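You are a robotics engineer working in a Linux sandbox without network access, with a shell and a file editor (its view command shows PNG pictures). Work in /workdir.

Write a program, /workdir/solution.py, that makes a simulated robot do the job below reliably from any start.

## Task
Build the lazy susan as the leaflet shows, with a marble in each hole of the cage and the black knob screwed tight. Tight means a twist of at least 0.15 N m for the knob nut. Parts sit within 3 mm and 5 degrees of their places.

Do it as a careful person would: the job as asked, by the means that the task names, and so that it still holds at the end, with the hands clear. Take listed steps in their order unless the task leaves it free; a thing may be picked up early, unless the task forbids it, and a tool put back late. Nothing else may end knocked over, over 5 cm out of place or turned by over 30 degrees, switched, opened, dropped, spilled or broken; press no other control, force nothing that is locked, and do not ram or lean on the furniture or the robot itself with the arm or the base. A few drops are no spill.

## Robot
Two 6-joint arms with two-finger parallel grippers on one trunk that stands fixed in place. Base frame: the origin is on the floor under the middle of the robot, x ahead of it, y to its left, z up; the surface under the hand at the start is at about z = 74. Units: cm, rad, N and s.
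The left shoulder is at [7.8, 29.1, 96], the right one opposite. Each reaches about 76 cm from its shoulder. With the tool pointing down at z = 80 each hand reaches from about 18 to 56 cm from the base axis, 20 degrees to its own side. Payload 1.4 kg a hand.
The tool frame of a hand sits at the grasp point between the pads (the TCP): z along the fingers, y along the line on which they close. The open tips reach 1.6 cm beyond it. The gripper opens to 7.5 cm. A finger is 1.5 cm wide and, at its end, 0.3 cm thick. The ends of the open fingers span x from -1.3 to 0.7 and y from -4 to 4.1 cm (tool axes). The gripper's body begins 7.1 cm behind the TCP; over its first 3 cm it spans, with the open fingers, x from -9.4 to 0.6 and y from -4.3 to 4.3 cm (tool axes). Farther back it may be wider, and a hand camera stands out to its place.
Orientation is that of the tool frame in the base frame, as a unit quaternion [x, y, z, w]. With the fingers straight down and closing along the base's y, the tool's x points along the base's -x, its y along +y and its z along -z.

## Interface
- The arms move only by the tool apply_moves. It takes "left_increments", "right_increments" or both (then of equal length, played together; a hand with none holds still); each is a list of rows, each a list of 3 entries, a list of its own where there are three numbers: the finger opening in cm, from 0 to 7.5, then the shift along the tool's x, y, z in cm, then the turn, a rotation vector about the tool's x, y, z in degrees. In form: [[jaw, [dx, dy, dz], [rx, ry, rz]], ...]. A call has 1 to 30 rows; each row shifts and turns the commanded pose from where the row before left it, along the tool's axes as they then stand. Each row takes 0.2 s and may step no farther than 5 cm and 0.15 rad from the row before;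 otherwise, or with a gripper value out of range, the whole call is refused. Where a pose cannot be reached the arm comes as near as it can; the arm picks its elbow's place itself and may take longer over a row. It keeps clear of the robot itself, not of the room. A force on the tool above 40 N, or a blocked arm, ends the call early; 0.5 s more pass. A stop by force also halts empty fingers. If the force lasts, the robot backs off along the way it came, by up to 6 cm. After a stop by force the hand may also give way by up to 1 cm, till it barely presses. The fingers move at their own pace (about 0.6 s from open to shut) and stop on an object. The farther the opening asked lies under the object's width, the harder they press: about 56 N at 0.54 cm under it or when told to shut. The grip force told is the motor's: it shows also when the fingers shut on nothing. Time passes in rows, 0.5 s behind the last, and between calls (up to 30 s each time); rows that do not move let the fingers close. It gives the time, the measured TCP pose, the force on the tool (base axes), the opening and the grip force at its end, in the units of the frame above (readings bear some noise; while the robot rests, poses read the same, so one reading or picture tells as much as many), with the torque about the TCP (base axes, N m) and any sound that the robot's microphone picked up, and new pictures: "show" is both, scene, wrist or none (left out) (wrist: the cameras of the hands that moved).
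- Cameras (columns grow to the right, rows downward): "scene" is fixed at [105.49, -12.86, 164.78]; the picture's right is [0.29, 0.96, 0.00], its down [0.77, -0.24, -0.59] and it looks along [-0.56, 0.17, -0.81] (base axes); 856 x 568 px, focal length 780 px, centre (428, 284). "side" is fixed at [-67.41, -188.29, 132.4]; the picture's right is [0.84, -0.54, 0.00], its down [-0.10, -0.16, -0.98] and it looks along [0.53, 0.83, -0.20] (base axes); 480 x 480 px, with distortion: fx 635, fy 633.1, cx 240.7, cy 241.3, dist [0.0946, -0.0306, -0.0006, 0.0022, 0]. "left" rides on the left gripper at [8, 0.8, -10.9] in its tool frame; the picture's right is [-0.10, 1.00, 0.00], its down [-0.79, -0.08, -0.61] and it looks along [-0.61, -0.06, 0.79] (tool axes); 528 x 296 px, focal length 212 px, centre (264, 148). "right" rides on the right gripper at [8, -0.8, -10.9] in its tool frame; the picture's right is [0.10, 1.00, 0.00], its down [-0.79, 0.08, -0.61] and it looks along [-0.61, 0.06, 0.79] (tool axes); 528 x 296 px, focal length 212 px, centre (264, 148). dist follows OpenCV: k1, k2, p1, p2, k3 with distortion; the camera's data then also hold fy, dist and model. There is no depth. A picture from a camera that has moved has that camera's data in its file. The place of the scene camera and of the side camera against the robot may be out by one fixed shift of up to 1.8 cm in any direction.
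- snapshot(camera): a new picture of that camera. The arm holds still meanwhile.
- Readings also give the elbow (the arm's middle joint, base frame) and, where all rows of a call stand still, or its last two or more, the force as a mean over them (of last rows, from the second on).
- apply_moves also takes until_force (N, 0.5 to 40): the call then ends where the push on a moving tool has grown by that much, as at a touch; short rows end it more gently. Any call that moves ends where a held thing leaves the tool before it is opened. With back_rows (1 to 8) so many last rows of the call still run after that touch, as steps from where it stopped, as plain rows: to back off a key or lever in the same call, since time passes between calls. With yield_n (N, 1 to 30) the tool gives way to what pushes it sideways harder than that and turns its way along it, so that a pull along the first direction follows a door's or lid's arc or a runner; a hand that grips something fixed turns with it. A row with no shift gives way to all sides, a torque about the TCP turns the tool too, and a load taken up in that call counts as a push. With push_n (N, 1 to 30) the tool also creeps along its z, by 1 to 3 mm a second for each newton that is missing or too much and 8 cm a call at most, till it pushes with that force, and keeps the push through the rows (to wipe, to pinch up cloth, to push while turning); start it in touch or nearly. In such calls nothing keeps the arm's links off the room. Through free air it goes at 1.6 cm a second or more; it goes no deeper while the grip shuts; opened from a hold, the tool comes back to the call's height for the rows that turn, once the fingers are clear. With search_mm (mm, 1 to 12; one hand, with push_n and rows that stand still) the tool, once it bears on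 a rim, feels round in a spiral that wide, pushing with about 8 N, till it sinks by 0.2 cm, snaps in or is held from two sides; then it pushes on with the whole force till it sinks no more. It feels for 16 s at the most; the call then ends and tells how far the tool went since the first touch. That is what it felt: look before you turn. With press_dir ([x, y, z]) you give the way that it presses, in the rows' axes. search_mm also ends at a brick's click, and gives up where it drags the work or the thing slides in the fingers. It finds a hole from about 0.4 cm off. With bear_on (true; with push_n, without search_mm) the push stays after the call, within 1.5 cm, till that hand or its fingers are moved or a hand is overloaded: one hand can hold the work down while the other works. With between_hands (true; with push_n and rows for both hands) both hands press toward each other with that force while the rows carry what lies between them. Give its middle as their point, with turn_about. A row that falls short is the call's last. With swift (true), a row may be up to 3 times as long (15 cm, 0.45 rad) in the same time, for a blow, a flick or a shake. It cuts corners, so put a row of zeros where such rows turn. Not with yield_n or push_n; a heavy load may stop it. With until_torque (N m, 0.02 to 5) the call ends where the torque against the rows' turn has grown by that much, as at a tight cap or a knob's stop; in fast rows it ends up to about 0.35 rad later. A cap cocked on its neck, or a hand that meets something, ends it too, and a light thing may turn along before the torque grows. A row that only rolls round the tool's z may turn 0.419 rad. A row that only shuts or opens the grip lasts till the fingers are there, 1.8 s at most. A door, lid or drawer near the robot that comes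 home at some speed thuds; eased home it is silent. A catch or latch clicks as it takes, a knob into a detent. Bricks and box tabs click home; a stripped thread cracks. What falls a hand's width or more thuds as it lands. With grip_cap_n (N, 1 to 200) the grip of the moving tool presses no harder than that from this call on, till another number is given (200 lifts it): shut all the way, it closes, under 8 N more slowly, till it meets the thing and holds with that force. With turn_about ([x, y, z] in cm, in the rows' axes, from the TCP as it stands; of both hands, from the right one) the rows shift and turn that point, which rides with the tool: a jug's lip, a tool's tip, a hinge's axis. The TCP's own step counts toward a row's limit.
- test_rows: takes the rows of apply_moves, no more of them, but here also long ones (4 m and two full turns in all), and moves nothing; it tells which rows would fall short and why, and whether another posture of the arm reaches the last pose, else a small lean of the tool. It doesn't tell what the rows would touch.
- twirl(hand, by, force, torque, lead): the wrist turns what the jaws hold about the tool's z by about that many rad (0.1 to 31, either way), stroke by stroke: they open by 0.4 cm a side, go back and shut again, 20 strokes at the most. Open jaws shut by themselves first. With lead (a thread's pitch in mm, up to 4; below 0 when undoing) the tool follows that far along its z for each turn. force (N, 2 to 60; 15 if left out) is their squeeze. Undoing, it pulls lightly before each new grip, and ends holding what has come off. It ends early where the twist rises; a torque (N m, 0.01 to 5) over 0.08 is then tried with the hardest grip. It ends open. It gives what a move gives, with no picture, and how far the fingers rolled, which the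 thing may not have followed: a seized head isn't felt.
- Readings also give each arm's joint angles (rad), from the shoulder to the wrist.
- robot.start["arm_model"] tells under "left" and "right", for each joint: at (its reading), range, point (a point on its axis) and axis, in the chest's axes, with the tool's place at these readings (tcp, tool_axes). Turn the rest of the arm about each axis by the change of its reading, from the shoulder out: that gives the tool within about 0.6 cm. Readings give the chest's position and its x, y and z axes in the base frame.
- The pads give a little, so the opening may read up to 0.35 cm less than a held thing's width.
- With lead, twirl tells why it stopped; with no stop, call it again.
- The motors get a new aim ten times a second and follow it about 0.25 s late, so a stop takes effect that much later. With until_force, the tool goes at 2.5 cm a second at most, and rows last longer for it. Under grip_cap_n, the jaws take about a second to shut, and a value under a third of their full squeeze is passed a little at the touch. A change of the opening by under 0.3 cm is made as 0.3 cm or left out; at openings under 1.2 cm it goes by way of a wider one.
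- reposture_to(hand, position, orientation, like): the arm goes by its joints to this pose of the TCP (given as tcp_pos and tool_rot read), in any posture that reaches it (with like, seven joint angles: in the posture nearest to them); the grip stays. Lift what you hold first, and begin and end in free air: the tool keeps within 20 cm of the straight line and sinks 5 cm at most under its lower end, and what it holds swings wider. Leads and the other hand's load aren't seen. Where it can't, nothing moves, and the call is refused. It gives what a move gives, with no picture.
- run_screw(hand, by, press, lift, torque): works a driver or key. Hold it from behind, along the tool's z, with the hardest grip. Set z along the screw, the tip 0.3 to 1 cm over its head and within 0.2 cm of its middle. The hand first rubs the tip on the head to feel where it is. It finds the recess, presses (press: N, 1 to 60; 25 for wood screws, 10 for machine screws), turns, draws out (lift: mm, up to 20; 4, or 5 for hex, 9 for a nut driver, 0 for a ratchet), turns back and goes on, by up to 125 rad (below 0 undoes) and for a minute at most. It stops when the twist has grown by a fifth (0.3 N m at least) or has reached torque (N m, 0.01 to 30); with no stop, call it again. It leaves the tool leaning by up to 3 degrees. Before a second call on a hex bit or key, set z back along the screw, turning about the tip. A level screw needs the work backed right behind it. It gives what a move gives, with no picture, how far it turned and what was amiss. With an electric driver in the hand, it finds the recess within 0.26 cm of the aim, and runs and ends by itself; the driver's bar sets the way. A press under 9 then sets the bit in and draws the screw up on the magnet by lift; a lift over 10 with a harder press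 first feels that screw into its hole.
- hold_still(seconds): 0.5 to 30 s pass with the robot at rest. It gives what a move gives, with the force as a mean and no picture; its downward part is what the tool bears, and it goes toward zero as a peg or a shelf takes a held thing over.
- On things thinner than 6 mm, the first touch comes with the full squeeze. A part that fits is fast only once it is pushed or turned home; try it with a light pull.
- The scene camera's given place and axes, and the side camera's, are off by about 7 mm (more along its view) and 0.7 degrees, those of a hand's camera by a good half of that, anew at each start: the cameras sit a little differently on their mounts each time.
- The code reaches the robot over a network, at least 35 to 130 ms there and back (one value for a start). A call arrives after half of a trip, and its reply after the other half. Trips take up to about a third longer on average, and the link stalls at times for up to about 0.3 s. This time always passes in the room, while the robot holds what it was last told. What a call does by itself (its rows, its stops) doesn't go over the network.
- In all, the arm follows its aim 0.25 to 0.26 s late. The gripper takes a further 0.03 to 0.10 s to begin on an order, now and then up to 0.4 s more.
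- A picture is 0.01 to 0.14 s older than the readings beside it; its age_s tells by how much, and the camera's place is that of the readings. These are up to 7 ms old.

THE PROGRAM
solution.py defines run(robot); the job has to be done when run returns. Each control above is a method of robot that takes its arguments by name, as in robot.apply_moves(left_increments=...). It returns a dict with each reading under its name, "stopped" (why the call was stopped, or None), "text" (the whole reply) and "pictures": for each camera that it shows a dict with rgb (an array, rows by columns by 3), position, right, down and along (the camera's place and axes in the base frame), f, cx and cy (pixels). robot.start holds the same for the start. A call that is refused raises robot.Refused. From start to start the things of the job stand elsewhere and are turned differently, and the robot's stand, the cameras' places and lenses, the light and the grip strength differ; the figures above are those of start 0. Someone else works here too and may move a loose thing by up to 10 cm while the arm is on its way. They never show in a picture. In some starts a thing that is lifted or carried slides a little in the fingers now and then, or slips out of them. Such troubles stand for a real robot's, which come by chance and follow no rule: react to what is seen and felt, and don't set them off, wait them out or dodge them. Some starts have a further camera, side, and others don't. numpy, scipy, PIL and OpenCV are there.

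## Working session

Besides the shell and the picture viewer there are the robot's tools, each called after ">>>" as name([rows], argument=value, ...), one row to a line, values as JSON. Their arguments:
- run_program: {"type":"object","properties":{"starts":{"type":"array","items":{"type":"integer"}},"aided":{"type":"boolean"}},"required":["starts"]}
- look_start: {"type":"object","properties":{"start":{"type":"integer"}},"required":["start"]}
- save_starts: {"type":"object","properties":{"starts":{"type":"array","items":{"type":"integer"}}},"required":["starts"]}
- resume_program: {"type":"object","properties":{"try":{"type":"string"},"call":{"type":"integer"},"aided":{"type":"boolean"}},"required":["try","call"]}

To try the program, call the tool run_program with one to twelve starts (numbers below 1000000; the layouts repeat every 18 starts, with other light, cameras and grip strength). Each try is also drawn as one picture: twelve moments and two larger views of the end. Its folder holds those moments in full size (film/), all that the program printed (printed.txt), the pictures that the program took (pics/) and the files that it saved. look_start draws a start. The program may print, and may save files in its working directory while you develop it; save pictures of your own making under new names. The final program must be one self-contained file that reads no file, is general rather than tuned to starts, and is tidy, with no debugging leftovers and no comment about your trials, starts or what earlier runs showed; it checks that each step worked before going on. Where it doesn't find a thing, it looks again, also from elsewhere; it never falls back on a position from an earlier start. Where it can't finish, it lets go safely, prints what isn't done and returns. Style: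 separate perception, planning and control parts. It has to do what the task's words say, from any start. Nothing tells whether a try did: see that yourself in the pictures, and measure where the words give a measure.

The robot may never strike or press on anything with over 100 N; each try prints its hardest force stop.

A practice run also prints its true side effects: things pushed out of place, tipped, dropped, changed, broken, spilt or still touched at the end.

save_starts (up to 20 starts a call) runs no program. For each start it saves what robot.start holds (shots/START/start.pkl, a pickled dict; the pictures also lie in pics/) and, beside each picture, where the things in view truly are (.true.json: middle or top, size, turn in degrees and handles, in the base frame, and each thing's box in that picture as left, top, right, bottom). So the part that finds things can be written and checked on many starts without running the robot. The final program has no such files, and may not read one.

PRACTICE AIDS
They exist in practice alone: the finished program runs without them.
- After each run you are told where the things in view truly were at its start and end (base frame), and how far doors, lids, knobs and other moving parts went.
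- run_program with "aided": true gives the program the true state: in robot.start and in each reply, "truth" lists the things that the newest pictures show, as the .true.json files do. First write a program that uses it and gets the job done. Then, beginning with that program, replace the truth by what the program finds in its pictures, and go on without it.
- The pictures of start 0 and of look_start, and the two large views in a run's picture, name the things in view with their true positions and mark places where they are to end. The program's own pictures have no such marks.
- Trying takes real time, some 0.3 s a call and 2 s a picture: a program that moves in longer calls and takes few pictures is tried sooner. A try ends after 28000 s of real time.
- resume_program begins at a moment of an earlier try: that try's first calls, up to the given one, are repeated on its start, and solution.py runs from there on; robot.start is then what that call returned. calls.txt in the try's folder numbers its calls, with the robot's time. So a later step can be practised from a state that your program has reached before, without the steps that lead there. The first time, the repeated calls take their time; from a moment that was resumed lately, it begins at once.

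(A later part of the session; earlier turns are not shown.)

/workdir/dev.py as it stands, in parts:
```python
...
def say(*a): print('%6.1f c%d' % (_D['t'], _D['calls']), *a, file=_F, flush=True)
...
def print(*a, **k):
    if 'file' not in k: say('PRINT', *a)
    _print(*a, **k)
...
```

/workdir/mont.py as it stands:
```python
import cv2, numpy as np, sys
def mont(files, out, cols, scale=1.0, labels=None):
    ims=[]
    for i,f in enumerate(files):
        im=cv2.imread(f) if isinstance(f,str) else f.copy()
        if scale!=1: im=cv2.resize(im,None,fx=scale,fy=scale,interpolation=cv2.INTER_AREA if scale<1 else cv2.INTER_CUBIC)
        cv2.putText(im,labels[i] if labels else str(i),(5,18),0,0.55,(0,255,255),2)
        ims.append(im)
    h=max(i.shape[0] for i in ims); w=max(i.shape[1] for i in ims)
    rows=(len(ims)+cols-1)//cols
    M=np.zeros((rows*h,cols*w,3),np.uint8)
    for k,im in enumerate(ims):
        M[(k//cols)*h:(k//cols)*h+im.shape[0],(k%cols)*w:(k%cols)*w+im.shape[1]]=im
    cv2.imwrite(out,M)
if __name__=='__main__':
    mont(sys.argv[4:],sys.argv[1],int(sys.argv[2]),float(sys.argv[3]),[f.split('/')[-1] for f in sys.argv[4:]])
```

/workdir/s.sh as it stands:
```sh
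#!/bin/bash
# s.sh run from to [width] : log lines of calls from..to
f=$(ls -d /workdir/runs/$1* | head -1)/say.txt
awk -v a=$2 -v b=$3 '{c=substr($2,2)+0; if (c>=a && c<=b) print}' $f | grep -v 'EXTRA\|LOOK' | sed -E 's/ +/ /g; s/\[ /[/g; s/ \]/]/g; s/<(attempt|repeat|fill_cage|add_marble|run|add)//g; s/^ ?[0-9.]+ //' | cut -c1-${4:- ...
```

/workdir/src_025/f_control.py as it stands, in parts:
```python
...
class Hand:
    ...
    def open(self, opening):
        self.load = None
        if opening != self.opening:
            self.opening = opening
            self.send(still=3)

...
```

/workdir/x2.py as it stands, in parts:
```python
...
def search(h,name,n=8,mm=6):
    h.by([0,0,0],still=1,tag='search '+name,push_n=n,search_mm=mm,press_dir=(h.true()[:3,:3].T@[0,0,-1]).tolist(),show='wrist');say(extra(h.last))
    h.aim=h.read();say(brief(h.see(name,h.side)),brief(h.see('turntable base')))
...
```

```bash
cd /workdir && ./s.sh 028_start3021 112 135 230; echo; ./s.sh 028_start3020 476 512 230
```

```text
c112 . r travel<survey<place_base n 14 p [41.17 -13.72 95.07] yt 25 5 lag [-0.06 -0.05 -0.08] F [-8.2 -2.9 -2.] Tz 0.04 w 7.5 
c113 . r look<look<survey n 1 p [41.17 -13.72 95.07] yt 25 5 lag [-0.06 -0.05 -0.08] F [-6.5 -3.4 -2.6] Tz 0.04 w 7.5 
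c113 FIT 42 scan cage [62.79 -40.54 74.72] sup 1.00 sd [0.07 0.05 0.06] 0.6s
c113 FIT 42 scan marble [46.6 -23.4 74.41] sup 1.00 sd [0.16 0.08 0.38] 0.2s
c113 FIT 42 scan marble [49.02 -34.84 74.88] sup 1.00 sd [0.18 0.19 0.33] 0.2s
c113 FIT 42 scan top [55.91 12.3 74.58] sup 0.94 sd [0.04 0.06 0.06] 2.1s
c113 FIT 42 scan knob [28.87 -0.77 74.73] sup 0.70 sd [0.06 0.27 0.37] 0.4s
c114 . r travel<survey<place_base n 9 p [25.44 -17.99 94.9] yt 32 1 lag [-0.13 -0.23 -0.17] F [4.7 2. 1.2] Tz 0.07 w 7.5 
c115 . r look<look<survey n 1 p [25.43 -17.99 94.9] yt 32 1 lag [-0.14 -0.23 -0.17] F [4.2 1.8 0.9] Tz 0.02 w 7.5 
c115 FIT 43 scan cage [62.92 -40.24 74.7] sup 1.00 sd [0.1 0.04 0.07] 0.5s
c115 FIT 43 scan marble [49.35 -34.63 74.73] sup 0.88 sd [0.28 0.12 0.28] 0.2s
c115 FIT 43 scan marble [44.88 -41.09 74.63] sup 0.84 sd [0.24 0.18 0.28] 0.2s
c115 FIT 43 scan marble [40.26 -31.67 74.37] sup 0.83 sd [0.24 0.11 0.33] 0.2s
c115 FIT 43 scan top [55.88 12.76 74.52] sup 0.93 sd [0.2 0.15 0.16] 1.9s
c115 FIT 43 scan knob [38.06 -43.88 74.28] sup 0.92 sd [0.21 0.22 0.32] 0.5s
c115 FIT 43 scan knob [26.72 0.18 74.48] sup 0.67 sd [0.09 0.3 0.34] 0.5s
c115 FIT 43 scan knob [35.7 -42.34 74.71] sup 0.61 sd [0.21 0.22 0.32] 0.5s
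c116 . r open<inspect<fetch n 3 p [25.42 -18.02 94.91] yt 32 1 lag [-0.15 -0.26 -0.16] F [-0.7 -0.6 -2.1] Tz 0.03 w 4.0 
c117 . r travel<inspect<fetch n 19 p [60.02 -49.56 84.89] yt -20 48 lag [-0.27 0.27 -0.17] F [-2.7 1.5 2.3] Tz 0.12 w 4.0 
c118 . r look<look<inspect n 1 p [60.08 -49.6 84.8] yt -20 48 lag [-0.21 0.24 -0.26] F [-0.3 0.1 2.1] Tz 0.08 w 4.0 
c118 FIT 44 find_again bush [66.32 -52.51 74.65] sup 0.87 sd [0.08 0.03 0.03] 0.1s
c119 . r move<grasp<fetch n 5 p [64.46 -51.9 81.66] yt -21 45 lag [0.12 0.04 0.2] F [-10.3 3.8 1.4] Tz 0.04 w 4.0 
c120 . r look<look<grasp n 1 p [64.42 -51.89 81.64] yt -21 45 lag [0.08 0.05 0.18] F [-9.4 3.9 1.6] Tz 0.05 w 4.0 
c120 FIT 45 recognise bush [66.04 -52.6 74.72] sup 0.92 sd [0.04 0.01 0.02] 0.1s
c121 . r creep<settle<grasp n 3 p [64.28 -51.9 80.92] yt -21 45 lag [0.14 0.06 0.13] F [-7.7 3.6 2.] Tz 0.01 w 4.0 
c122 . r advance<grasp<fetch n 4 p [64.76 -52.05 80.3] yt -21 45 lag [0.14 0.11 0.13] F [-6.4 2.5 2.] Tz 0.08 w 4.0 
c123 . r advance<grasp<fetch n 4 p [65.28 -52.28 79.71] yt -21 45 lag [0.15 0.12 0.12] F [-11.5 3.7 1.2] Tz 0.03 w 4.0 
c124 . r advance<grasp<fetch n 4 p [65.81 -52.59 79.18] yt -21 45 lag [0.17 0.01 0.17] F [-9.5 4.9 2.1] Tz 0.04 w 4.0 
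c125 . r advance<grasp<fetch n 2 p [65.96 -52.52 78.8] yt -21 44 lag [0.09 0.12 0.09] F [-11.7 4. 2.3] Tz 0.02 w 4.0 
c126 . r shut<grasp<fetch n 3 p [65.94 -52.62 78.83] yt -21 45 lag [0.07 0.02 0.12] F [4. -1.7 3.3] Tz 0.04 w 1.86 
c127 . r move<fetch n 6 p [65.77 -52.44 80.44] yt -21 44 lag [-0.11 0.19 -0.76] F [0.9 0.1 -4.4] Tz 0.05 w 1.86 
c128 . r travel<go_over_stack<line_up n 27 p [65.94 -52.02 89.07] yt -20 46 lag [36.04 -51.31 -1.34] F [-8.1 3.3 0.] Tz 0.02 w 0.0 stopped in row 4 (right hand): the held thing left the tool; the commanded pose is now the measured
c128 PRINT Trying again: the bush slipped out of the fingers.
c129 . r open<let_go n 3 p [66.05 -52.15 89.16] yt -20 46 lag [0.11 -0.13 0.09] F [-11.5 4.1 0.1] Tz 0.0 w 6.49 
c130 . r open<look_on_post n 3 p [66.01 -52.11 89.09] yt -20 46 lag [0.07 -0.09 0.02] F [2.6 -1.4 2.] Tz 0.01 w 3.98 
c131 . r travel<look_on_post n 24 p [27.92 -3.4 90.07] yt 52 8 lag [0.27 0.06 -0.17] F [-3.8 -4.5 -2.5] Tz 0.08 w 3.98 
c132 . r look<look<look_on_post n 1 p [27.92 -3.41 90.07] yt 52 8 lag [0.27 0.05 -0.17] F [-3.6 -4.5 -1.7] Tz 0.08 w 3.98 
c132 FIT 46 recognise bush NONE
c132 FIT 46 recognise bush NONE
c132 FIT 46 recognise bush NONE
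c132 FIT 46 recognise bush NONE
c132 FIT 46 recognise bush NONE
c132 FIT 46 recognise bush NONE
c132 FIT 46 recognise bush NONE
c132 FIT 46 recognise bush NONE
c132 FIT 46 recognise bush NONE
c132 FIT 46 find_again stack [30.06 -0.08 74.04] sup 0.98 sd [0.01 0.01 0.04] 0.0s
c132 FIT 46 recognise bush NONE
c132 FIT 46 recognise bush NONE
c132 FIT 46 recognise bush NONE
c132 FIT 46 recognise bush NONE
c132 FIT 46 recognise bush NONE
c132 FIT 46 recognise bush NONE
c132 FIT 46 recognise bush NONE
c132 FIT 46 recognise bush NONE
c132 FIT 46 recognise bush NONE
c133 . r travel<rest<work_with n 14 p [26.98 -33.25 96.94] yt 60 21 lag [0.25 -0.14 -0.24] F [-2.8 0.4 -3.] Tz -0.03 w 3.98 
c134 . l open<look_on_post n 3 p [27.21 33.41 96.96] yt -62 22 lag [0.1 0.14 0.13] F [0.9 -0.3 -0.3] Tz -0.04 w 4.0 
c135 . l travel<look_on_post n 14 p [28.12 2.44 88.89] yt -52 9 lag [0.3 0.07 -0.21] F [-4.3 4.9 -0.8] Tz -0.05 w 4.0 

c476 . r creep<advance<probe n 2 p [30.09 -4.69 84.89] yt 46 21 lag [-0.11 0.29 0.09] F [-2.1 -2.8 0.9] Tz 0.03 w 3.0 
c477 . r advance<probe<thread n 2 p [30.1 -4.83 84.49] yt 46 22 lag [-0.1 0.23 -0.09] F [2.9 3.7 -1.2] Tz 0.01 w 3.0 
c478 . r advance<press_home n 3 p [30.15 -4.79 84.24] yt 46 23 lag [-0.04 0.27 0.16] F [-0.8 -0.1 3.] Tz 0.0 w 3.0 
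c479 . r advance<press_home n 3 p [30.07 -4.74 83.71] yt 46 23 lag [-0.1 0.35 0.13] F [-0.7 -0.4 2.] Tz -0.02 w 3.0 
c480 . r advance<press_home n 2 p [30.14 -4.82 83.38] yt 46 23 lag [-0.05 0.33 0.1] F [-0.5 0.6 2.3] Tz -0.03 w 3.0 
c481 . r advance<press_home n 2 p [30.06 -4.78 83.21] yt 46 23 lag [-0.11 0.38 0.23] F [0. 0.1 8.] Tz 0.03 w 3.0 
c482 . r advance<press_home n 2 p [30.1 -4.84 83.13] yt 46 23 lag [-0.09 0.35 0.44] F [-0.8 -1.3 15.3] Tz 0.01 w 3.0 
c483 . r ease<release<press_home n 2 p [30.14 -4.8 83.21] yt 46 23 lag [-0.05 0.39 0.18] F [-3.5 -2. 5.8] Tz 0.02 w 3.0 
c484 . r ease<release<press_home n 2 p [30.13 -4.76 83.24] yt 46 23 lag [-0.06 0.43 0.12] F [-1.1 -2.4 1.1] Tz -0.01 w 3.0 
c485 . r open<release<press_home n 3 p [30.21 -4.79 83.25] yt 46 23 lag [0.03 0.41 0.13] F [-1.5 -0.8 2.] Tz -0.06 w 5.0 
c486 . r move<release<press_home n 4 p [30.24 -4.67 85.52] yt 46 23 lag [0.06 0.52 -0.11] F [0.5 -0.3 -2.6] Tz 0.01 w 5.0 
c487 . r travel<look_on_post n 6 p [28.76 -7.43 89.17] yt 46 8 lag [0.26 0.58 0.11] F [-4.8 -4.2 0.1] Tz -0.03 w 5.0 
c488 . r look<look<look_on_post n 1 p [28.72 -7.45 89.18] yt 46 8 lag [0.22 0.55 0.12] F [-3.8 -1.6 -0.2] Tz -0.04 w 5.0 
c488 FIT 90 recognise washer [30.45 -4.43 81.5] sup 1.00 sd [0.07 0.08 0.14] 0.0s
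c488 FIT 90 recognise washer [30.38 -4.53 81.66] sup 1.00 sd [0.07 0.08 0.14] 0.0s
c488 FIT 90 recognise washer [30.3 -4.62 81.81] sup 1.00 sd [0.07 0.08 0.14] 0.0s
c489 . r open<inspect<fetch n 3 p [28.68 -7.41 89.22] yt 46 8 lag [0.19 0.59 0.16] F [-3.9 -3.6 -0.4] Tz -0.06 w 5.5 
c489 PRINT Trying again: a pose is out of the right arm's reach.
c490 . r travel<inspect<fetch n 22 p [45.66 -61.3 88.32] yt -37 21 lag [0.46 0.48 1.13] F [-8.7 5.6 -1.2] Tz 0.03 w 5.5 
c491 . r look<look<inspect n 1 p [45.65 -61.29 88.3] yt -37 21 lag [0.45 0.49 1.12] F [-7. 6. -1.5] Tz 0.09 w 5.5 
c491 FIT 91 find_again knob NONE
c492 . r travel<rest<work_with n 15 p [27.05 -37.59 96.51] yt 49 20 lag [0.46 0.3 0.6] F [2.7 -1.7 1.2] Tz -0.06 w 5.5 
c493 . l open<inspect<fetch n 3 p [27.31 28.63 97.1] yt -73 23 lag [-0.06 -0.06 -0.14] F [2.6 2. 1.2] Tz -0.03 w 5.5 
c494 . l travel<inspect<fetch n 17 p [52.52 52.3 88.14] yt 25 17 lag [0.17 0. 0.04] F [-9.5 -4.7 -1.] Tz -0.07 w 5.5 
c495 . l look<look<inspect n 1 p [52.5 52.29 88.16] yt 25 17 lag [0.15 -0.01 0.06] F [-4.4 -2. 0.] Tz -0.08 w 5.5 
c495 FIT 92 find_again knob NONE
c496 . l travel<rest<work_with n 17 p [27.13 28.65 96.77] yt -73 21 lag [0.28 0.08 -0.17] F [2.3 0.7 1.1] Tz 0.1 w 5.5 
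c497 . r open<survey<candidates n 3 p [27.01 -37.57 96.47] yt 50 20 lag [0.42 0.32 0.56] F [2.6 -1.1 1.5] Tz -0.02 w 7.5 
c498 . r travel<survey<candidates n 14 p [26.26 -40.64 95.] yt -28 2 lag [0.41 0.48 0.49] F [-2.8 2.4 -1.6] Tz 0.04 w 7.5 
c499 . r look<look<survey n 1 p [26.26 -40.63 95.05] yt -28 2 lag [0.41 0.49 0.54] F [-4.2 2.5 -1.6] Tz 0.03 w 7.5 
c499 FIT 93 scan knob [49.25 -45.62 74.51] sup 1.00 sd [0.26 0.08 0.24] 0.3s
c499 FIT 93 scan knob [48.47 -63.57 74.3] sup 0.73 sd [0.27 0.22 0.25] 0.3s
c499 FIT 93 scan knob [14.05 -56.51 74.37] sup 0.61 sd [0.05 0.26 0.35] 0.3s
c500 . r travel<survey<candidates n 9 p [42.22 -44.58 95.3] yt -22 4 lag [0.49 0.52 0.83] F [-8.3 2.7 -2.7] Tz 0.04 w 7.5 
c501 . r look<look<survey n 1 p [42.21 -44.58 95.31] yt -22 4 lag [0.48 0.52 0.84] F [-7.5 2.8 -2.7] Tz 0.01 w 7.5 
c501 FIT 94 scan knob [49.03 -45.35 74.57] sup 1.00 sd [0.15 0.05 0.28] 0.2s
c502 . r travel<survey<candidates n 14 p [41.16 -13.48 94.31] yt 25 3 lag [0.31 0.55 0.18] F [-5.5 -2.7 -2.1] Tz 0.06 w 7.5 
c503 . r look<look<survey n 1 p [41.15 -13.46 94.32] yt 25 3 lag [0.3 0.57 0.19] F [0.4 0.2 0.2] Tz 0.02 w 7.5 
c504 . r travel<survey<candidates n 9 p [25.62 -18.15 94.97] yt 32 1 lag [0.43 0.25 0.17] F [4.2 2.4 -0.2] Tz 0.02 w 7.5 
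c505 . r look<look<survey n 1 p [25.61 -18.15 94.97] yt 32 1 lag [0.42 0.25 0.17] F [4.2 1. 1.7] Tz 0.06 w 7.5 
c505 FIT 96 scan knob [16.19 -17.53 74.46] sup 0.66 sd [0.05 0.13 0.48] 0.3s
c505 FIT 96 scan knob [16.36 -18.42 79.45] sup 0.64 sd [0.04 0.13 0.49] 0.1s
c506 . r open<inspect<fetch n 3 p [25.54 -18.22 94.95] yt 32 1 lag [0.35 0.18 0.15] F [5.1 2.8 1.4] Tz 0.04 w 5.5 
c506 PRINT Trying again: a pose is out of the right arm's reach.
c507 . r travel<inspect<fetch n 20 p [45.92 -61.08 88.09] yt -37 22 lag [0.65 0.44 1.12] F [-5.5 4.7 -0.1] Tz 0.07 w 5.5 
c508 . r look<look<inspect n 1 p [45.92 -61.08 88.09] yt -37 22 lag [0.65 0.44 1.12] F [-5.8 4.3 0.1] Tz 0.08 w 5.5 
c508 FIT 97 find_again knob NONE
c509 . r open<survey<candidates n 3 p [45.89 -61.07 88.08] yt -38 22 lag [0.62 0.45 1.11] F [1.1 -0.4 2.2] Tz 0.06 w 7.5 
c510 . r travel<survey<candidates n 13 p [26.07 -40.64 94.33] yt -28 0 lag [0.4 0.6 0.44] F [0.8 -0.5 0.2] Tz 0.04 w 7.5 
c511 . r look<look<survey n 1 p [26.07 -40.64 94.33] yt -28 0 lag [0.4 0.6 0.44] F [0.7 -1.5 -0.1] Tz 0.03 w 7.5 
c511 FIT 98 scan knob [14.28 -55.83 74.98] sup 0.60 sd [0.05 0.25 0.34] 0.3s
c512 . r travel<survey<candidates n 9 p [42.08 -44.87 95.2] yt -23 4 lag [0.34 0.34 0.64] F [-8.5 2.1 -1.4] Tz -0.02 w 7.5 
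```

View /workdir/runs/028_start3021/film.png

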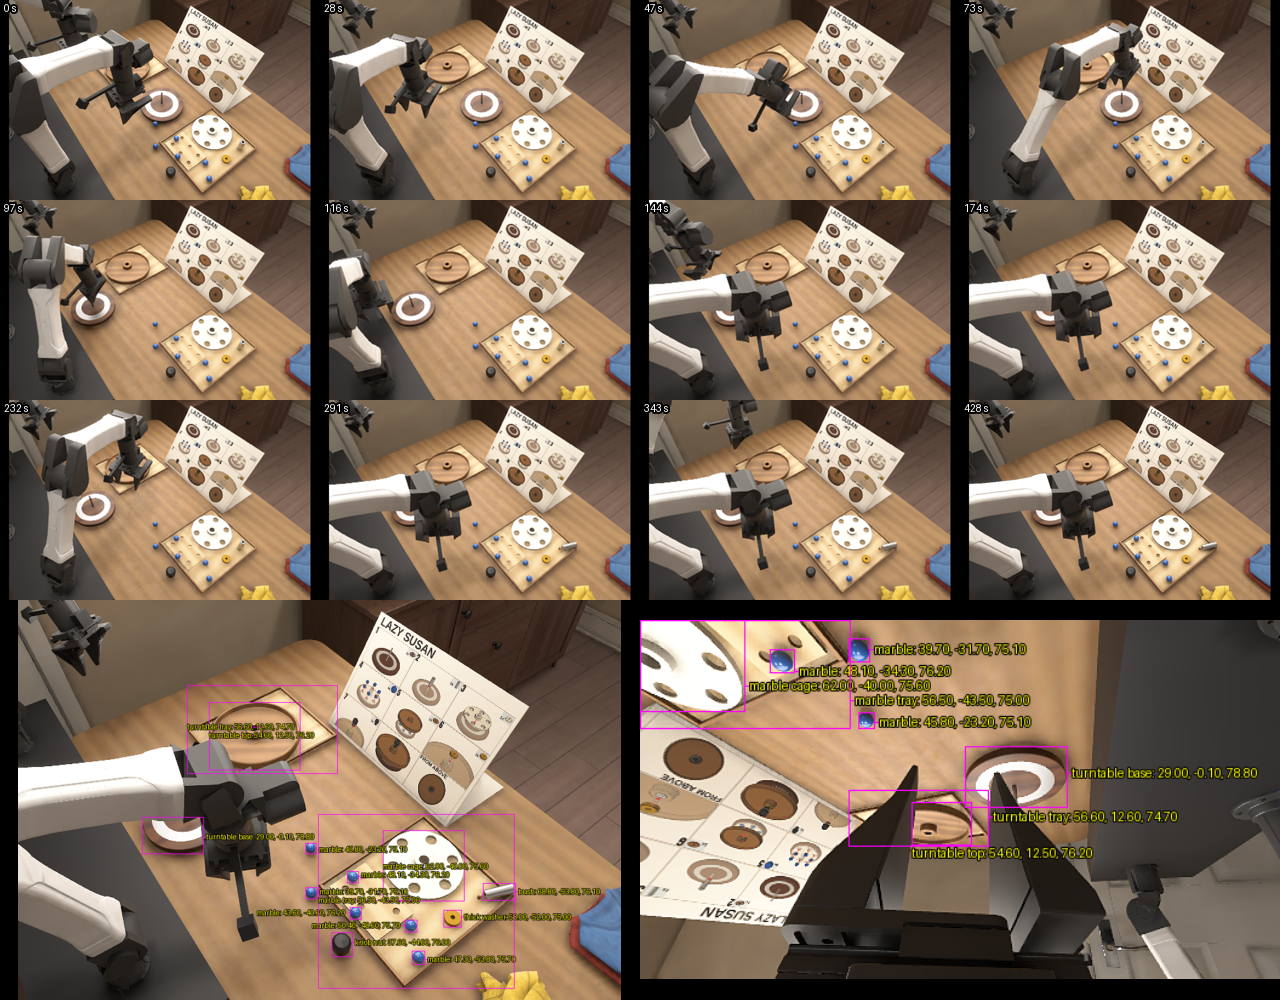

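```bash
cd /workdir && cat > sl.py <<'E'
import glob,re,collections,numpy as np
S=collections.defaultdict(list)
for f in sorted(glob.glob('runs/02[3-8]*/say.txt')):
    for l in open(f):
        m=re.search(r'c(\d+) FIT (\d+) measure_load (\w+) .*sup ([\d.]+).*moved \[(.*?)\] \[(.*?)\]',l)
        if m:
            d=np.array(m[5].split(),float);r=np.array(m[6].split(),float);S[m[3]].append((np.linalg.norm(d),d,r,f[5:19],m[1],m[4]))
for k,v in S.items():
    v.sort(key=lambda x:-x[0]);print(k,len(v),'median %.2f'%np.median([x[0] for x in v]))
    for x in v[:5]: print('   ',*x[1:])
E
python sl.py; cat mock.py | head -150
```

```text
bush 61 median 0.09
    [0.76 0.08 1.11] [-0.66  0.97  0.57] 025_start1015/ 155 1.00
    [ 0.65  0.13 -0.96] [-1.16 -0.51  1.2 ] 028_start3028/ 127 0.81
    [ 0.32 -0.04 -0.4 ] [ 0.26  5.5  -0.39] 028_start3028/ 145 0.86
    [0.02 0.01 0.31] [ 0.08 -1.66 -0.03] 026_start2027/ 127 0.95
    [0.18 0.02 0.23] [ 0.   -0.33  0.03] 027_start3009/ 154 0.99
cage 63 median 0.05
    [ 0.24 -0.02  0.63] [-1.63 -1.24 -3.66] 027_start3007/ 181 0.95
    [0.15 0.   0.31] [ 0.76 -0.26  2.59] 025_start1017/ 212 0.86
    [0.11 0.01 0.32] [-0.71 -0.8  -1.15] 027_start3010/ 173 0.89
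    [-0.2  -0.01  0.06] [-0.05 -0.39 -0.06] 028_start3017/ 182 0.81
    [-0.16  0.    0.09] [-0.12 -0.18  0.2 ] 025_start1010/ 200 0.83
marble 326 median 0.13
    [-0.5   0.03  0.97] [0.02 0.   0.01] 026_start2016/ 334 0.74
    [ 0.59 -0.03 -0.9 ] [-0.01 -0.    0.01] 028_start3028/ 251 1.00
    [-0.55  0.04  0.82] [0. 0. 0.] 026_start2016/ 308 0.90
    [ 0.54 -0.06 -0.67] [0.01 0.   0.01] 028_start3018/ 276 1.00
    [ 0.54 -0.02 -0.62] [-0.01 -0.   -0.01] 025_start1012/ 358 1.00
top 58 median 0.04
    [-0.58 -0.   -0.3 ] [-0.14 -1.04 -0.  ] 027_start3009/ 459 0.81
    [ 0.1  -0.01  0.45] [-0.07 -0.38  0.02] 027_start3007/ 381 0.94
    [ 0.15 -0.    0.39] [-0.15 -0.45  0.04] 028_start3025/ 385 0.89
    [ 0.04 -0.01 -0.18] [ 0.23 -0.18 -0.03] 026_start2018/ 446 0.73
    [ 0.11 -0.02  0.11] [ 0.22 -0.37 -0.03] 024_start1013/ 399 0.89
washer 57 median 0.05
    [-0.26  0.01 -0.08] [-0.21  0.04  0.06] 024_start1014/ 467 1.00
    [0.16 0.01 0.16] [-0.18  0.67  0.06] 024_start1013/ 447 0.98
    [0.15 0.   0.14] [ 0.03 -0.48 -0.01] 027_start3010/ 455 0.91
    [-0.16  0.01 -0.03] [-0.26  0.17  0.07] 027_start3015/ 457 1.00
    [-0.1   0.01 -0.05] [ 0.34 -0.56 -0.16] 028_start3020/ 467 0.97
knob 56 median 0.05
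    [ 0.13 -0.03 -0.65] [0.17 0.05 0.  ] 024_start1015/ 493 0.81
    [-0.36 -0.01  0.45] [ 0.17 -3.33  0.  ] 024_start1017/ 638 1.00
    [ 0.2  -0.03 -0.49] [ 0.07 -0.25 -0.01] 024_start1017/ 498 0.83
    [-0.27  0.02 -0.08] [-0.15 -0.85 -0.  ] 023_start18/sa 551 0.87
    [-0.19  0.01 -0.12] [-0.1  -0.43 -0.  ] 025_start1012/ 649 1.00
"""offline logic test: mock.py layout [event ...]; events: slip:NAME[:lying|:upside] , move:PHASE:dx:dy"""
import sys,pickle,json,glob,os
k=sys.argv[1];EV=[e.split(':') for e in sys.argv[2:]]
exec(open('solution.py').read() if os.environ.get('HOOKS') else open('solution.py').read().split('# ---- development hooks')[0])
np.set_printoptions(precision=2,suppress=True,linewidth=200)
start=pickle.load(open(f'shots/{k}/start.pkl','rb'))
NM={'turntable base':BASE,'bush':BUSH,'marble cage':CAGE,'marble':MARBLE,'turntable top':TOP,'thick washer':WASHER,'knob nut':KNOB}
T=json.load(open(glob.glob(f'shots/{k}/pics/*scene.true.json')[0]));T=T if isinstance(T,list) else T['things']
class O:
    def __init__(s,shape,pose): s.shape,s.pose,s.on=shape,pose,False
W=[O(NM[t['name']],upright(np.array(t['centre'])-[0,0,NM[t['name']].height/2],t['yaw']*DEG)) for t in T if t['name'] in NM]
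base=[o for o in W if o.shape is BASE][0];rng=np.random.default_rng(0)
def shift_base(G):
    for o in W:
        if o is base or o.on: o.pose=G@o.pose
class Robot:
    Refused=type('Refused',(Exception,),{})
    def __init__(s):
        s.start=start;s.rep=dict(start);s.h={};s.t=0;s.n=0;s.turn=0
        for side in ('left','right'):
            P=make_pose(start[side+'_tcp_pos'],Rotation.from_quat(start[side+'_tool_rot']).as_matrix())
            s.h[side]=dict(cmd=P,P=P,M=ArmModel(start,side,np.eye(4)),q=np.array(start[side+'_joint angles'])[JOINTS],o=None,w=7.5)
    def floor(s,o,P):
        d=apart(P[:3,3],base.pose[:3,3]);b=base.pose[2,3]
        if o is base: return 74
        if o.shape is MARBLE or lean_of(P)>.5: return -99
        if d<0.15 or (d<.5 and o.pose[2,3]<b+ENTRIES[o.shape]-.1): return b+(9.15-s.turn/360*.125 if o.shape is KNOB else SEATS[o.shape])
        return b+ENTRIES[o.shape] if d<1.6 else 74
    def apply_moves(s,show=None,**kw):
        side='left' if 'left_increments' in kw else 'right';h=s.h[side];rows=kw[side+'_increments'];assert 0<len(rows)<=30
        text='';stop=None;F=0;Tz=.08;s.n+=1
        for jaw,d,r in rows:
            assert 0<=jaw<=7.5 and np.linalg.norm(d)<=5 and np.linalg.norm(r)*DEG<=.15,(jaw,d,r)
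            h['cmd']=h['cmd']@make_pose(d,rotation(np.array(r)*DEG));s.t+=.2;P=h['cmd'];o=h['o']
            if o:
                Q=P@h['rel'];pen=max(s.floor(o,Q)-Q[2,3],0);F=30*pen;P=raised(P,pen)
            q=h['M'].solve(P,h['q'])
            if q is None or not h['M'].clears_body(moved(P,[1.5,0,0])): text='out of reach';continue
            if o:
                if o is base: shift_base(P@h['rel']@np.linalg.inv(o.pose))
                else: o.pose=P@h['rel']
                if o.shape is KNOB and apart(o.pose[:3,3],base.pose[:3,3])<.5 and o.pose[2,3]<83.3: s.turn+=(yaw_of(h['P'])-yaw_of(P))/DEG;Tz=.08+max(s.turn-2300,0)*.012
                for e in EV:
                    if e[0]=='slip' and e[1]==o.shape.name and o.pose[2,3]>(78 if o is base else 84):
                        e[0]='done';h['o']=None;h['w']=0;stop='left the tool';p=np.r_[o.pose[:2,3]+[-3,2],74];o.pose=upright(p);print('  [slip]',o.shape.name,p)
                        if e[2:]==['lying']: o.pose=make_pose(p+[0,0,1.0 if o.shape is BUSH else 1.14],rotation(rng.uniform(-3,3)*UP)@rotation([0,(90 if o.shape is BUSH else 73)*DEG,0]))
                        if e[2:]==['upside']: o.pose=make_pose(p+[0,0,o.shape.height],rotation([0,np.pi,0]))
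            h['P'],h['q']=P,q
            if jaw>0:
                if h['o']: s.drop(h['o'])
                h['o']=None;h['w']=jaw
            elif not h['o'] and h['w']>0:
                def dist(o):
                    ax=apply(inverse(P)@o.pose,np.linspace(0,o.shape.height,20)[:,None]*UP);return np.linalg.norm(ax-[0,0,.7],axis=1).min()+.3*o.on*(o.shape is not KNOB)+.1*(o is base)
                o=min(W,key=dist);h['w']=0
                if dist(o)<1.0: h['o'],h['rel'],h['w']=o,inverse(P)@o.pose,o.shape.grip.width;o.on=False
            if stop or Tz>.4 and 'until_torque' in kw: stop=stop or 'torque';break
        if stop or text: h['cmd']=h['P']
        for e in EV:
            if e[0]=='move' and sum(o.on for o in W)>=int(e[1]) and base.pose[0,3]<40 and len(rows)>8 and h['o'] is not base and (len(e)<5 or h['o']):
                e[0]='done';shift_base(make_pose([float(e[2]),float(e[3]),0]));print('  [moved]',base.pose[:3,3])
        s.t+=.5;q=h['q'];s.rep=dict(s.rep,stopped=stop,text=text,time_s=s.t)
        s.rep.update({side+'_tcp_pos':h['P'][:3,3],side+'_tool_rot':Rotation.from_matrix(h['P'][:3,:3]).as_quat(),side+'_joint angles':np.insert(q,2,0),side+'_grip_width':h['w'],side+'_ft_force':[0,0,F],side+'_torque':[0,0,Tz]})
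        return s.rep
    def drop(s,o):
        b=base.pose
        if o is base: return
        if o.shape is MARBLE:
            for hole in HOLES:
                if apart(apply(b,[*hole,0]),o.pose[:3,3])<.7: o.pose=b@make_pose([*hole,2]);o.on=True;return
        elif apart(o.pose[:3,3],b[:3,3])<.5: o.on=True;o.pose[:2,3]=b[:2,3];return
        o.pose=upright(np.r_[o.pose[:2,3],74]) if lean_of(o.pose)<.2 else o.pose
R=Robot()
real_scan,real_locate=scan,locate
def world(shape): return [o for o in W if o.shape.name==shape.name or (shape.name=='stack' and o is base)]
def locate(view,shape,prior,cov,blockers=()):
    if not isinstance(shape,Shape): return Thing(shape,prior,cov,0)
    o=min(world(shape),key=lambda o:np.linalg.norm(o.pose[:3,3]-prior[:3,3]))
    tilt=np.cross(prior[:3,2],o.pose[:3,2]);ok=np.linalg.norm(o.pose[:3,3]-prior[:3,3])<1.8 and (prior[:3,2]@o.pose[:3,2]>.9 or shape is MARBLE)
    P=moved(make_pose(o.pose[:3,3],prior[:3,:3]),rng.normal(0,.04,3),tilt)
    return Thing(shape,P,spread(.03,.03,.003,.01),.95) if ok else Thing(shape,prior,cov,0)
def refine(view,shape,pose,prior,cov,*a): return locate(view,shape,pose,cov)
def match(view,shape,pose,shifts,*a): return np.array([np.cos(6*(heading(pose[:3,0])-heading(base.pose[:3,0])))])
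def painted(*a): return [True]
def scan(view,shape,place,reach,rise=.5,blockers=(),**k):
    if not hasattr(scan,shape.name): setattr(scan,shape.name,real_once(view,shape,place,reach))
    return [Thing(shape,o.pose.copy(),spread(.2,.2,.003,.01),.95) for o in world(shape) if apart(o.pose[:3,3],place)<reach and lean_of(o.pose)<.2 and abs(o.pose[2,3]-place[2])<2 and view.shows(o.pose[None,:3,3])[0]]
_real={}
exec(open('solution.py').read().split('# ---- development hooks')[0],_real)
def real_once(view,shape,place,reach):
    sh=_real.get(shape.name.upper()) or _real['assembly']([]);return _real['scan'](view,sh,place,12)
def filled_holes(view,stack,before): return [h for h in HOLES if any(apart(apply(stack.pose,[*h,0]),o.pose[:3,3])<.8 for o in world(MARBLE))]
if os.path.exists('mock2.py'): exec(open('mock2.py').read())
run(R)
print('t %.0f calls %d'%(R.t,R.n),'on:',[o.shape.name[:2] for o in W if o.on],'base',base.pose[:3,3],'turn %.0f'%R.turn)
```

```bash
cd /workdir && grep -h "measure_load" runs/028_start3028/say.txt runs/026_start2016/say.txt runs/024_start1015/say.txt | cut -c1-170 | sed -E 's/ +/ /g'; ./s.sh 028_start3028 118 150 150 | grep -v "creep<settle\|nudge"
```

```text
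 260.4 c127 FIT 46 measure_load bush [29.79 -0.62 86.03] sup 0.81 sd [0.02 0.03 0.01] moved [ 0.65 0.13 -0.96] [-1.16 -0.51 1.2 ] 0.1s
 279.2 c145 FIT 47 measure_load bush [30.8 0. 82.65] sup 0.86 sd [0.02 0.03 0.01] moved [ 0.32 -0.04 -0.4 ] [ 0.26 5.5 -0.39] 0.0s
 343.3 c194 FIT 54 measure_load cage [31.33 0.23 85.87] sup 0.88 sd [0. 0.01 0.01] moved [-0.05 0. 0.06] [-0.1 -0.11 0.12] 0.1s
 414.3 c251 FIT 59 measure_load marble [37.07 2.44 86.73] sup 1.00 sd [0.07 0.07 0.15] moved [ 0.59 -0.03 -0.9 ] [-0.01 -0. 0.01] 0.0s
 456.4 c277 FIT 63 measure_load marble [32.41 6.85 86.13] sup 1.00 sd [0.02 0.03 0.04] moved [ 0.02 0.01 -0.01] [ 0. -0. -0.] 0.0s
 498.3 c302 FIT 67 measure_load marble [36.44 -3.43 86.31] sup 0.86 sd [0.06 0.05 0.11] moved [ 0.13 -0.05 -0.05] [-0.02 -0. 0.02] 0.0s
 540.5 c327 FIT 71 measure_load marble [26.64 4.8 86.12] sup 1.00 sd [0.02 0.03 0.04] moved [0.03 0.02 0.02] [-0. 0. -0.] 0.0s
 580.8 c351 FIT 75 measure_load marble [30.37 -5.42 85.82] sup 0.90 sd [0.02 0.03 0.04] moved [0.01 0. 0.03] [ 0. -0. -0.] 0.0s
 625.9 c376 FIT 79 measure_load marble [25.54 -1.3 86.25] sup 0.46 sd [0.03 0.03 0.05] moved [ 0. -0.03 0.01] [-0. -0. -0.] 0.0s
 672.9 c405 FIT 86 measure_load top [31.05 0.46 86.12] sup 0.84 sd [0. 0.01 0.01] moved [ 0. -0.01 -0.03] [ 0.19 -0.39 -0.03] 0.1s
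 735.4 c448 FIT 90 measure_load washer [31.29 0.74 86.07] sup 1.00 sd [0.04 0.05 0.04] moved [-0.04 0.01 0.04] [-0.45 0.52 0.15] 0.0s
 788.2 c487 FIT 95 measure_load knob [31.33 0.27 84.5 ] sup 1.00 sd [0.03 0.04 0.06] moved [ 0.08 -0.01 -0.01] [0.01 0.01 0. ] 0.1s
 264.4 c128 FIT 46 measure_load bush [29.8 -0.1 85.67] sup 0.98 sd [0.02 0.03 0.01] moved [0.02 0.05 0. ] [-0.23 -0. 0.27] 0.0s
 334.4 c178 FIT 53 measure_load cage [29.81 0.08 85.46] sup 0.87 sd [0. 0. 0.01] moved [0.01 0. 0.05] [-0.15 -0.16 0.09] 0.1s
 405.8 c232 FIT 58 measure_load marble [32.13 6.39 85.98] sup 0.90 sd [0.02 0.03 0.04] moved [ 0.02 -0. 0.12] [-0. -0. 0.] 0.0s
 448.3 c257 FIT 62 measure_load marble [36.33 1.9 85.82] sup 0.90 sd [0.02 0.03 0.04] moved [ 0.04 -0.02 0.29] [-0.01 -0. 0. ] 0.0s
 492.3 c283 FIT 66 measure_load marble [25.8 4.93 85.92] sup 0.81 sd [0.02 0.03 0.04] moved [0.04 0.03 0.24] [ 0.01 -0. -0.01] 0.0s
 532.7 c308 FIT 70 measure_load marble [35.08 -3.33 85.2 ] sup 0.90 sd [0.08 0.09 0.17] moved [-0.55 0.04 0.82] [0. 0. 0.] 0.0s
 576.0 c334 FIT 74 measure_load marble [24.81 -1.01 84.88] sup 0.74 sd [0.11 0.08 0.18] moved [-0.5 0.03 0.97] [0.02 0. 0.01] 0.0s
 621.8 c362 FIT 78 measure_load marble NONE
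 672.6 c393 FIT 85 measure_load top [30.26 0.39 85.9 ] sup 0.88 sd [0. 0.01 0.01] moved [ 0.07 -0. 0.1 ] [-0. -0.43 0. ] 0.1s
 736.9 c436 FIT 89 measure_load washer [30.44 0.69 85.83] sup 1.00 sd [0.03 0.05 0.05] moved [0.01 0.01 0.02] [-0.13 0.07 0.03] 0.0s
 802.9 c486 FIT 94 measure_load knob [30.25 0.4 84.15] sup 1.00 sd [0.03 0.04 0.05] moved [-0.08 -0. -0.01] [ 0.1 -0.39 0. ] 0.0s
 253.0 c129 FIT 46 measure_load bush [31.44 -0.47 85.55] sup 0.99 sd [0.02 0.03 0.01] err [ 0.16 -0.29 -0. ] tilt 1/0.7 moved [-0.03 0.06 0.05] [-0.4 -0.4 0.38] 0.0
 319.4 c182 FIT 53 measure_load cage [31.5 -0.37 85.76] sup 0.88 sd [0. 0.01 0. ] err [ 0.21 -0.26 0.06] tilt 1/0.6 moved [-0.04 0. 0.04] [-0.12 -0.09 0.14] 0.1
 395.7 c246 FIT 58 measure_load marble [33.84 6.02 85.9 ] sup 0.80 sd [0.02 0.03 0.04] err [ 0.22 -0.39 -0.4 ] tilt 11/1.7 moved [0.03 0.01 0.17] [ 0. 0. -0.01] 0.0
 436.4 c272 FIT 62 measure_load marble [37.61 0.37 86.66] sup 0.94 sd [0.06 0.08 0.14] err [-0.24 -0.61 0.46] tilt 3/3.4 moved [ 0.42 -0.04 -0.56] [-0.02 -0. -0. ] 0
 477.3 c297 FIT 66 measure_load marble [27.73 4.64 85.63] sup 0.75 sd [0.02 0.03 0.04] err [ 0.12 -0.37 -0.27] tilt 3/1.3 moved [0.03 0. 0.18] [-0. -0. 0.] 0.0s
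 516.8 c321 FIT 70 measure_load marble [35.57 -5.21 85.84] sup 0.57 sd [0.02 0.03 0.04] err [ 0.27 -0.31 -0.06] tilt 1/0.2 moved [-0. -0.07 0.03] [-0.04 0. 0.03] 0
 558.0 c348 FIT 74 measure_load marble NONE
 597.8 c374 FIT 78 measure_load marble [29.6 -5.82 85.64] sup 0.51 sd [0.03 0.03 0.05] err [ 0.19 -0.43 -0.16] tilt 9/1.1 moved [ 0. 0.02 -0. ] [ 0. -0. 0.] 0.0s
 648.4 c406 FIT 85 measure_load top [31.9 0.26 86.01] sup 0.93 sd [0. 0. 0.01] err [-0.1 -0.22 -0. ] tilt 1/1.1 moved [ 0.01 -0. -0.07] [-0.02 -0.37 0. ] 0.1s
 708.1 c448 FIT 89 measure_load washer [31.72 -0.19 85.95] sup 1.00 sd [0.03 0.05 0.05] err [ 0.22 -0.3 -0.1 ] tilt 2/0.6 moved [-0.02 0.02 -0.02] [-0.25 -0.15 0.06] 0
 764.9 c493 FIT 93 measure_load knob [31.53 -0.26 86.45] sup 0.81 sd [0.03 0.05 0.08] err [ 0.1 -0.67 0.6 ] tilt 1/0.8 moved [ 0.13 -0.03 -0.65] [0.17 0.05 0. ] 0.0s
c120 . r advance<grasp<fetch n 4 p [66.88 -42.51 80.52] yt -12 45 lag [0.93 0.47 0.5] F [-10.4 2. 0.9] Tz 0.03 w 4.0 
c121 . r advance<grasp<fetch n 4 p [67.07 -42.54 79.72] yt -12 45 lag [0.75 0.46 0.48] F [-9.8 2.7 2.5] Tz 0.04 w 4.0 
c122 . r advance<grasp<fetch n 4 p [68. -42.73 79.4] yt -12 45 lag [1.15 0.35 0.74] F [-10.5 2.8 1.4] Tz 0.03 w 4.0 
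c123 . r advance<grasp<fetch n 3 p [68.23 -42.64 78.57] yt -12 44 lag [1.11 0.44 0.62] F [-11.6 2.2 1.8] Tz 0.04 w 4.0 
c124 . r shut<grasp<fetch n 3 p [68.22 -42.68 78.58] yt -12 44 lag [1.1 0.41 0.63] F [-11. 2.3 1.3] Tz 0.09 w 1.7 
c125 . r move<fetch n 6 p [67.89 -42.73 80.17] yt -12 44 lag [0.75 0.36 -0.26] F [0.2 -0.3 -3.9] Tz 0.0 w 1.7 
c126 . r travel<go_over_stack<line_up n 24 p [30.67 0.26 89.94] yt 51 44 lag [0.54 0.28 0.12] F [-2.6 -3.8 -1.] Tz 0.08 w 1.7 
c127 . r look<look<go_over_stack n 1 p [30.68 0.26 89.95] yt 51 44 lag [0.55 0.28 0.13] F [-2.4 -3.1 0.] Tz 0.08 w 1.7 
c127 FIT 46 find_again stack [31.02 0.3 73.9] sup 0.97 sd [0.06 0.08 0.07] 0.0s
c127 FIT 46 measure_load bush [29.79 -0.62 86.03] sup 0.81 sd [0.02 0.03 0.01] moved [0.65 0.13 -0.96] [-1.16 -0.51 1.2] 0.1s
c128 . r settle<thread n 3 p [31.65 1.09 88.74] yt 50 44 lag [0.51 0.2 0.13] F [-3.4 -4.2 0.] Tz -0.01 w 1.7 
c130 . r advance<thread n 3 p [31.98 1.36 88.32] yt 50 44 lag [0.63 0.32 0.32] F [0.9 -0.5 2.6] Tz 0.02 w 1.7 
c131 . r advance<thread n 3 p [31.94 1.29 87.83] yt 50 44 lag [0.67 0.32 0.26] F [0. -0.4 1.7] Tz 0.0 w 1.7 
c134 . r creep<advance<probe n 2 p [31.79 1.22 87.53] yt 50 43 lag [0.59 0.28 0.12] F [-2.5 -3.3 0.5] Tz 0.04 w 1.7 
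c135 . r creep<advance<probe n 2 p [31.89 1.2 87.47] yt 50 43 lag [0.64 0.22 0.26] F [-6.2 -7.6 7.3] Tz 0.02 w 1.7 
c136 . r creep<advance<probe n 2 p [31.91 1.36 87.42] yt 50 43 lag [0.67 0.31 0.42] F [-5.7 -7.8 7.1] Tz 0.02 w 1.7 
c137 . r creep<advance<probe n 2 p [32.1 1.52 87.33] yt 50 43 lag [0.87 0.5 0.54] F [-5.2 -6.7 8.1] Tz 0.0 w 1.7 
c138 . r creep<advance<probe n 2 p [31.97 1.5 87.13] yt 50 43 lag [0.86 0.6 0.55] F [0.8 -0.5 3.1] Tz 0.02 w 1.7 
c139 . r creep<advance<probe n 2 p [31.97 1.4 86.95] yt 50 43 lag [0.92 0.62 0.48] F [-1.6 -0.5 1.3] Tz -0.04 w 1.7 
c140 . r advance<probe<thread n 2 p [31.96 1.38 86.76] yt 50 43 lag [0.96 0.65 0.54] F [0.2 0.9 2.7] Tz 0.01 w 1.7 
c141 . r advance<probe<thread n 2 p [31.98 1.35 86.5] yt 50 43 lag [1.04 0.68 0.53] F [1.2 0.4 1.9] Tz -0.03 w 1.7 
c142 . r advance<press_home n 3 p [32.01 1.33 86.16] yt 50 43 lag [1.06 0.66 0.69] F [-2. -2.3 7.2] Tz -0.03 w 1.7 
c143 . r advance<press_home n 3 p [31.93 1.32 85.97] yt 50 44 lag [1. 0.65 0.99] F [-6.3 -8.3 21.2] Tz 0.06 w 1.7 
c144 . r creep<lift_off<press_home n 4 p [31.88 1.31 86.53] yt 50 45 lag [1.04 0.73 0.33] F [2.3 3. -2.4] Tz 0.03 w 1.7 
c145 . r look<look<press_home n 1 p [31.88 1.31 86.53] yt 50 45 lag [1.04 0.73 0.33] F [2.1 2.6 -3.2] Tz 0.02 w 1.7 
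c145 FIT 47 measure_load bush [30.8 0. 82.65] sup 0.86 sd [0.02 0.03 0.01] moved [0.32 -0.04 -0.4] [0.26 5.5 -0.39] 0.0s
c146 . r settle<press_home n 2 p [31.72 1.15 86.56] yt 50 48 lag [0.9 0.5 0.18] F [3.9 5. -2.] Tz 0.05 w 1.7 
c147 . r settle<press_home n 2 p [31.66 1.2 86.51] yt 50 48 lag [0.71 0.33 0.04] F [3.2 2.9 -1.3] Tz -0.01 w 1.7 
```

```bash
cd /workdir && ./s.sh 028_start3028 112 120 200 | grep -v "scan"; python lv.py 028_start3028 z400 4 44 45 46 47 59 63 026_start2016:70 026_start2016:74
```

```text
c112 . r look<look<survey n 1 p [25.64 -18.01 94.76] yt 32 1 lag [0.82 0.41 0.27] F [3.7 1.4 1.5] Tz 0.05 w 7.5 
c113 . r open<inspect<fetch n 3 p [25.64 -18.06 94.75] yt 32 1 lag [0.82 0.37 0.26] F [1.3 1.1 0.4] Tz 0.03 w 4.0 
c114 . r travel<inspect<fetch n 18 p [62.76 -41.35 84.73] yt -11 44 lag [0.62 0.53 0.58] F [0.5 -0.8 2.7] Tz 0.1 w 4.0 
c115 . r look<look<inspect n 1 p [62.8 -41.38 84.71] yt -11 44 lag [0.67 0.5 0.56] F [-2.1 1.2 1.1] Tz 0.1 w 4.0 
c115 FIT 44 find_again bush [68.7 -42.77 73.9] sup 0.82 sd [0.12 0.03 0.06] 0.0s
c116 . r move<grasp<fetch n 5 p [66.41 -42.23 80.17] yt -11 44 lag [0.65 0.57 0.3] F [-9.4 1.9 1.9] Tz 0.06 w 4.0 
c117 . r look<look<grasp n 1 p [66.42 -42.23 80.17] yt -11 44 lag [0.66 0.57 0.3] F [-8.7 2.1 1.5] Tz 0.06 w 4.0 
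c117 FIT 45 recognise bush [68.14 -42.7 74.42] sup 0.86 sd [0.06 0.02 0.02] 0.1s
c118 . r creep<settle<grasp n 2 p [66.4 -42.31 80.29] yt -12 44 lag [0.84 0.56 0.03] F [7.7 -1.6 -1.8] Tz 0.07 w 4.0 
c119 . r creep<settle<grasp n 2 p [66.1 -42.31 80.52] yt -12 44 lag [0.73 0.56 -0.01] F [10.3 -1.7 -1.5] Tz 0.08 w 4.0 
c120 . r advance<grasp<fetch n 4 p [66.88 -42.51 80.52] yt -12 45 lag [0.93 0.47 0.5] F [-10.4 2. 0.9] Tz 0.03 w 4.0 
```

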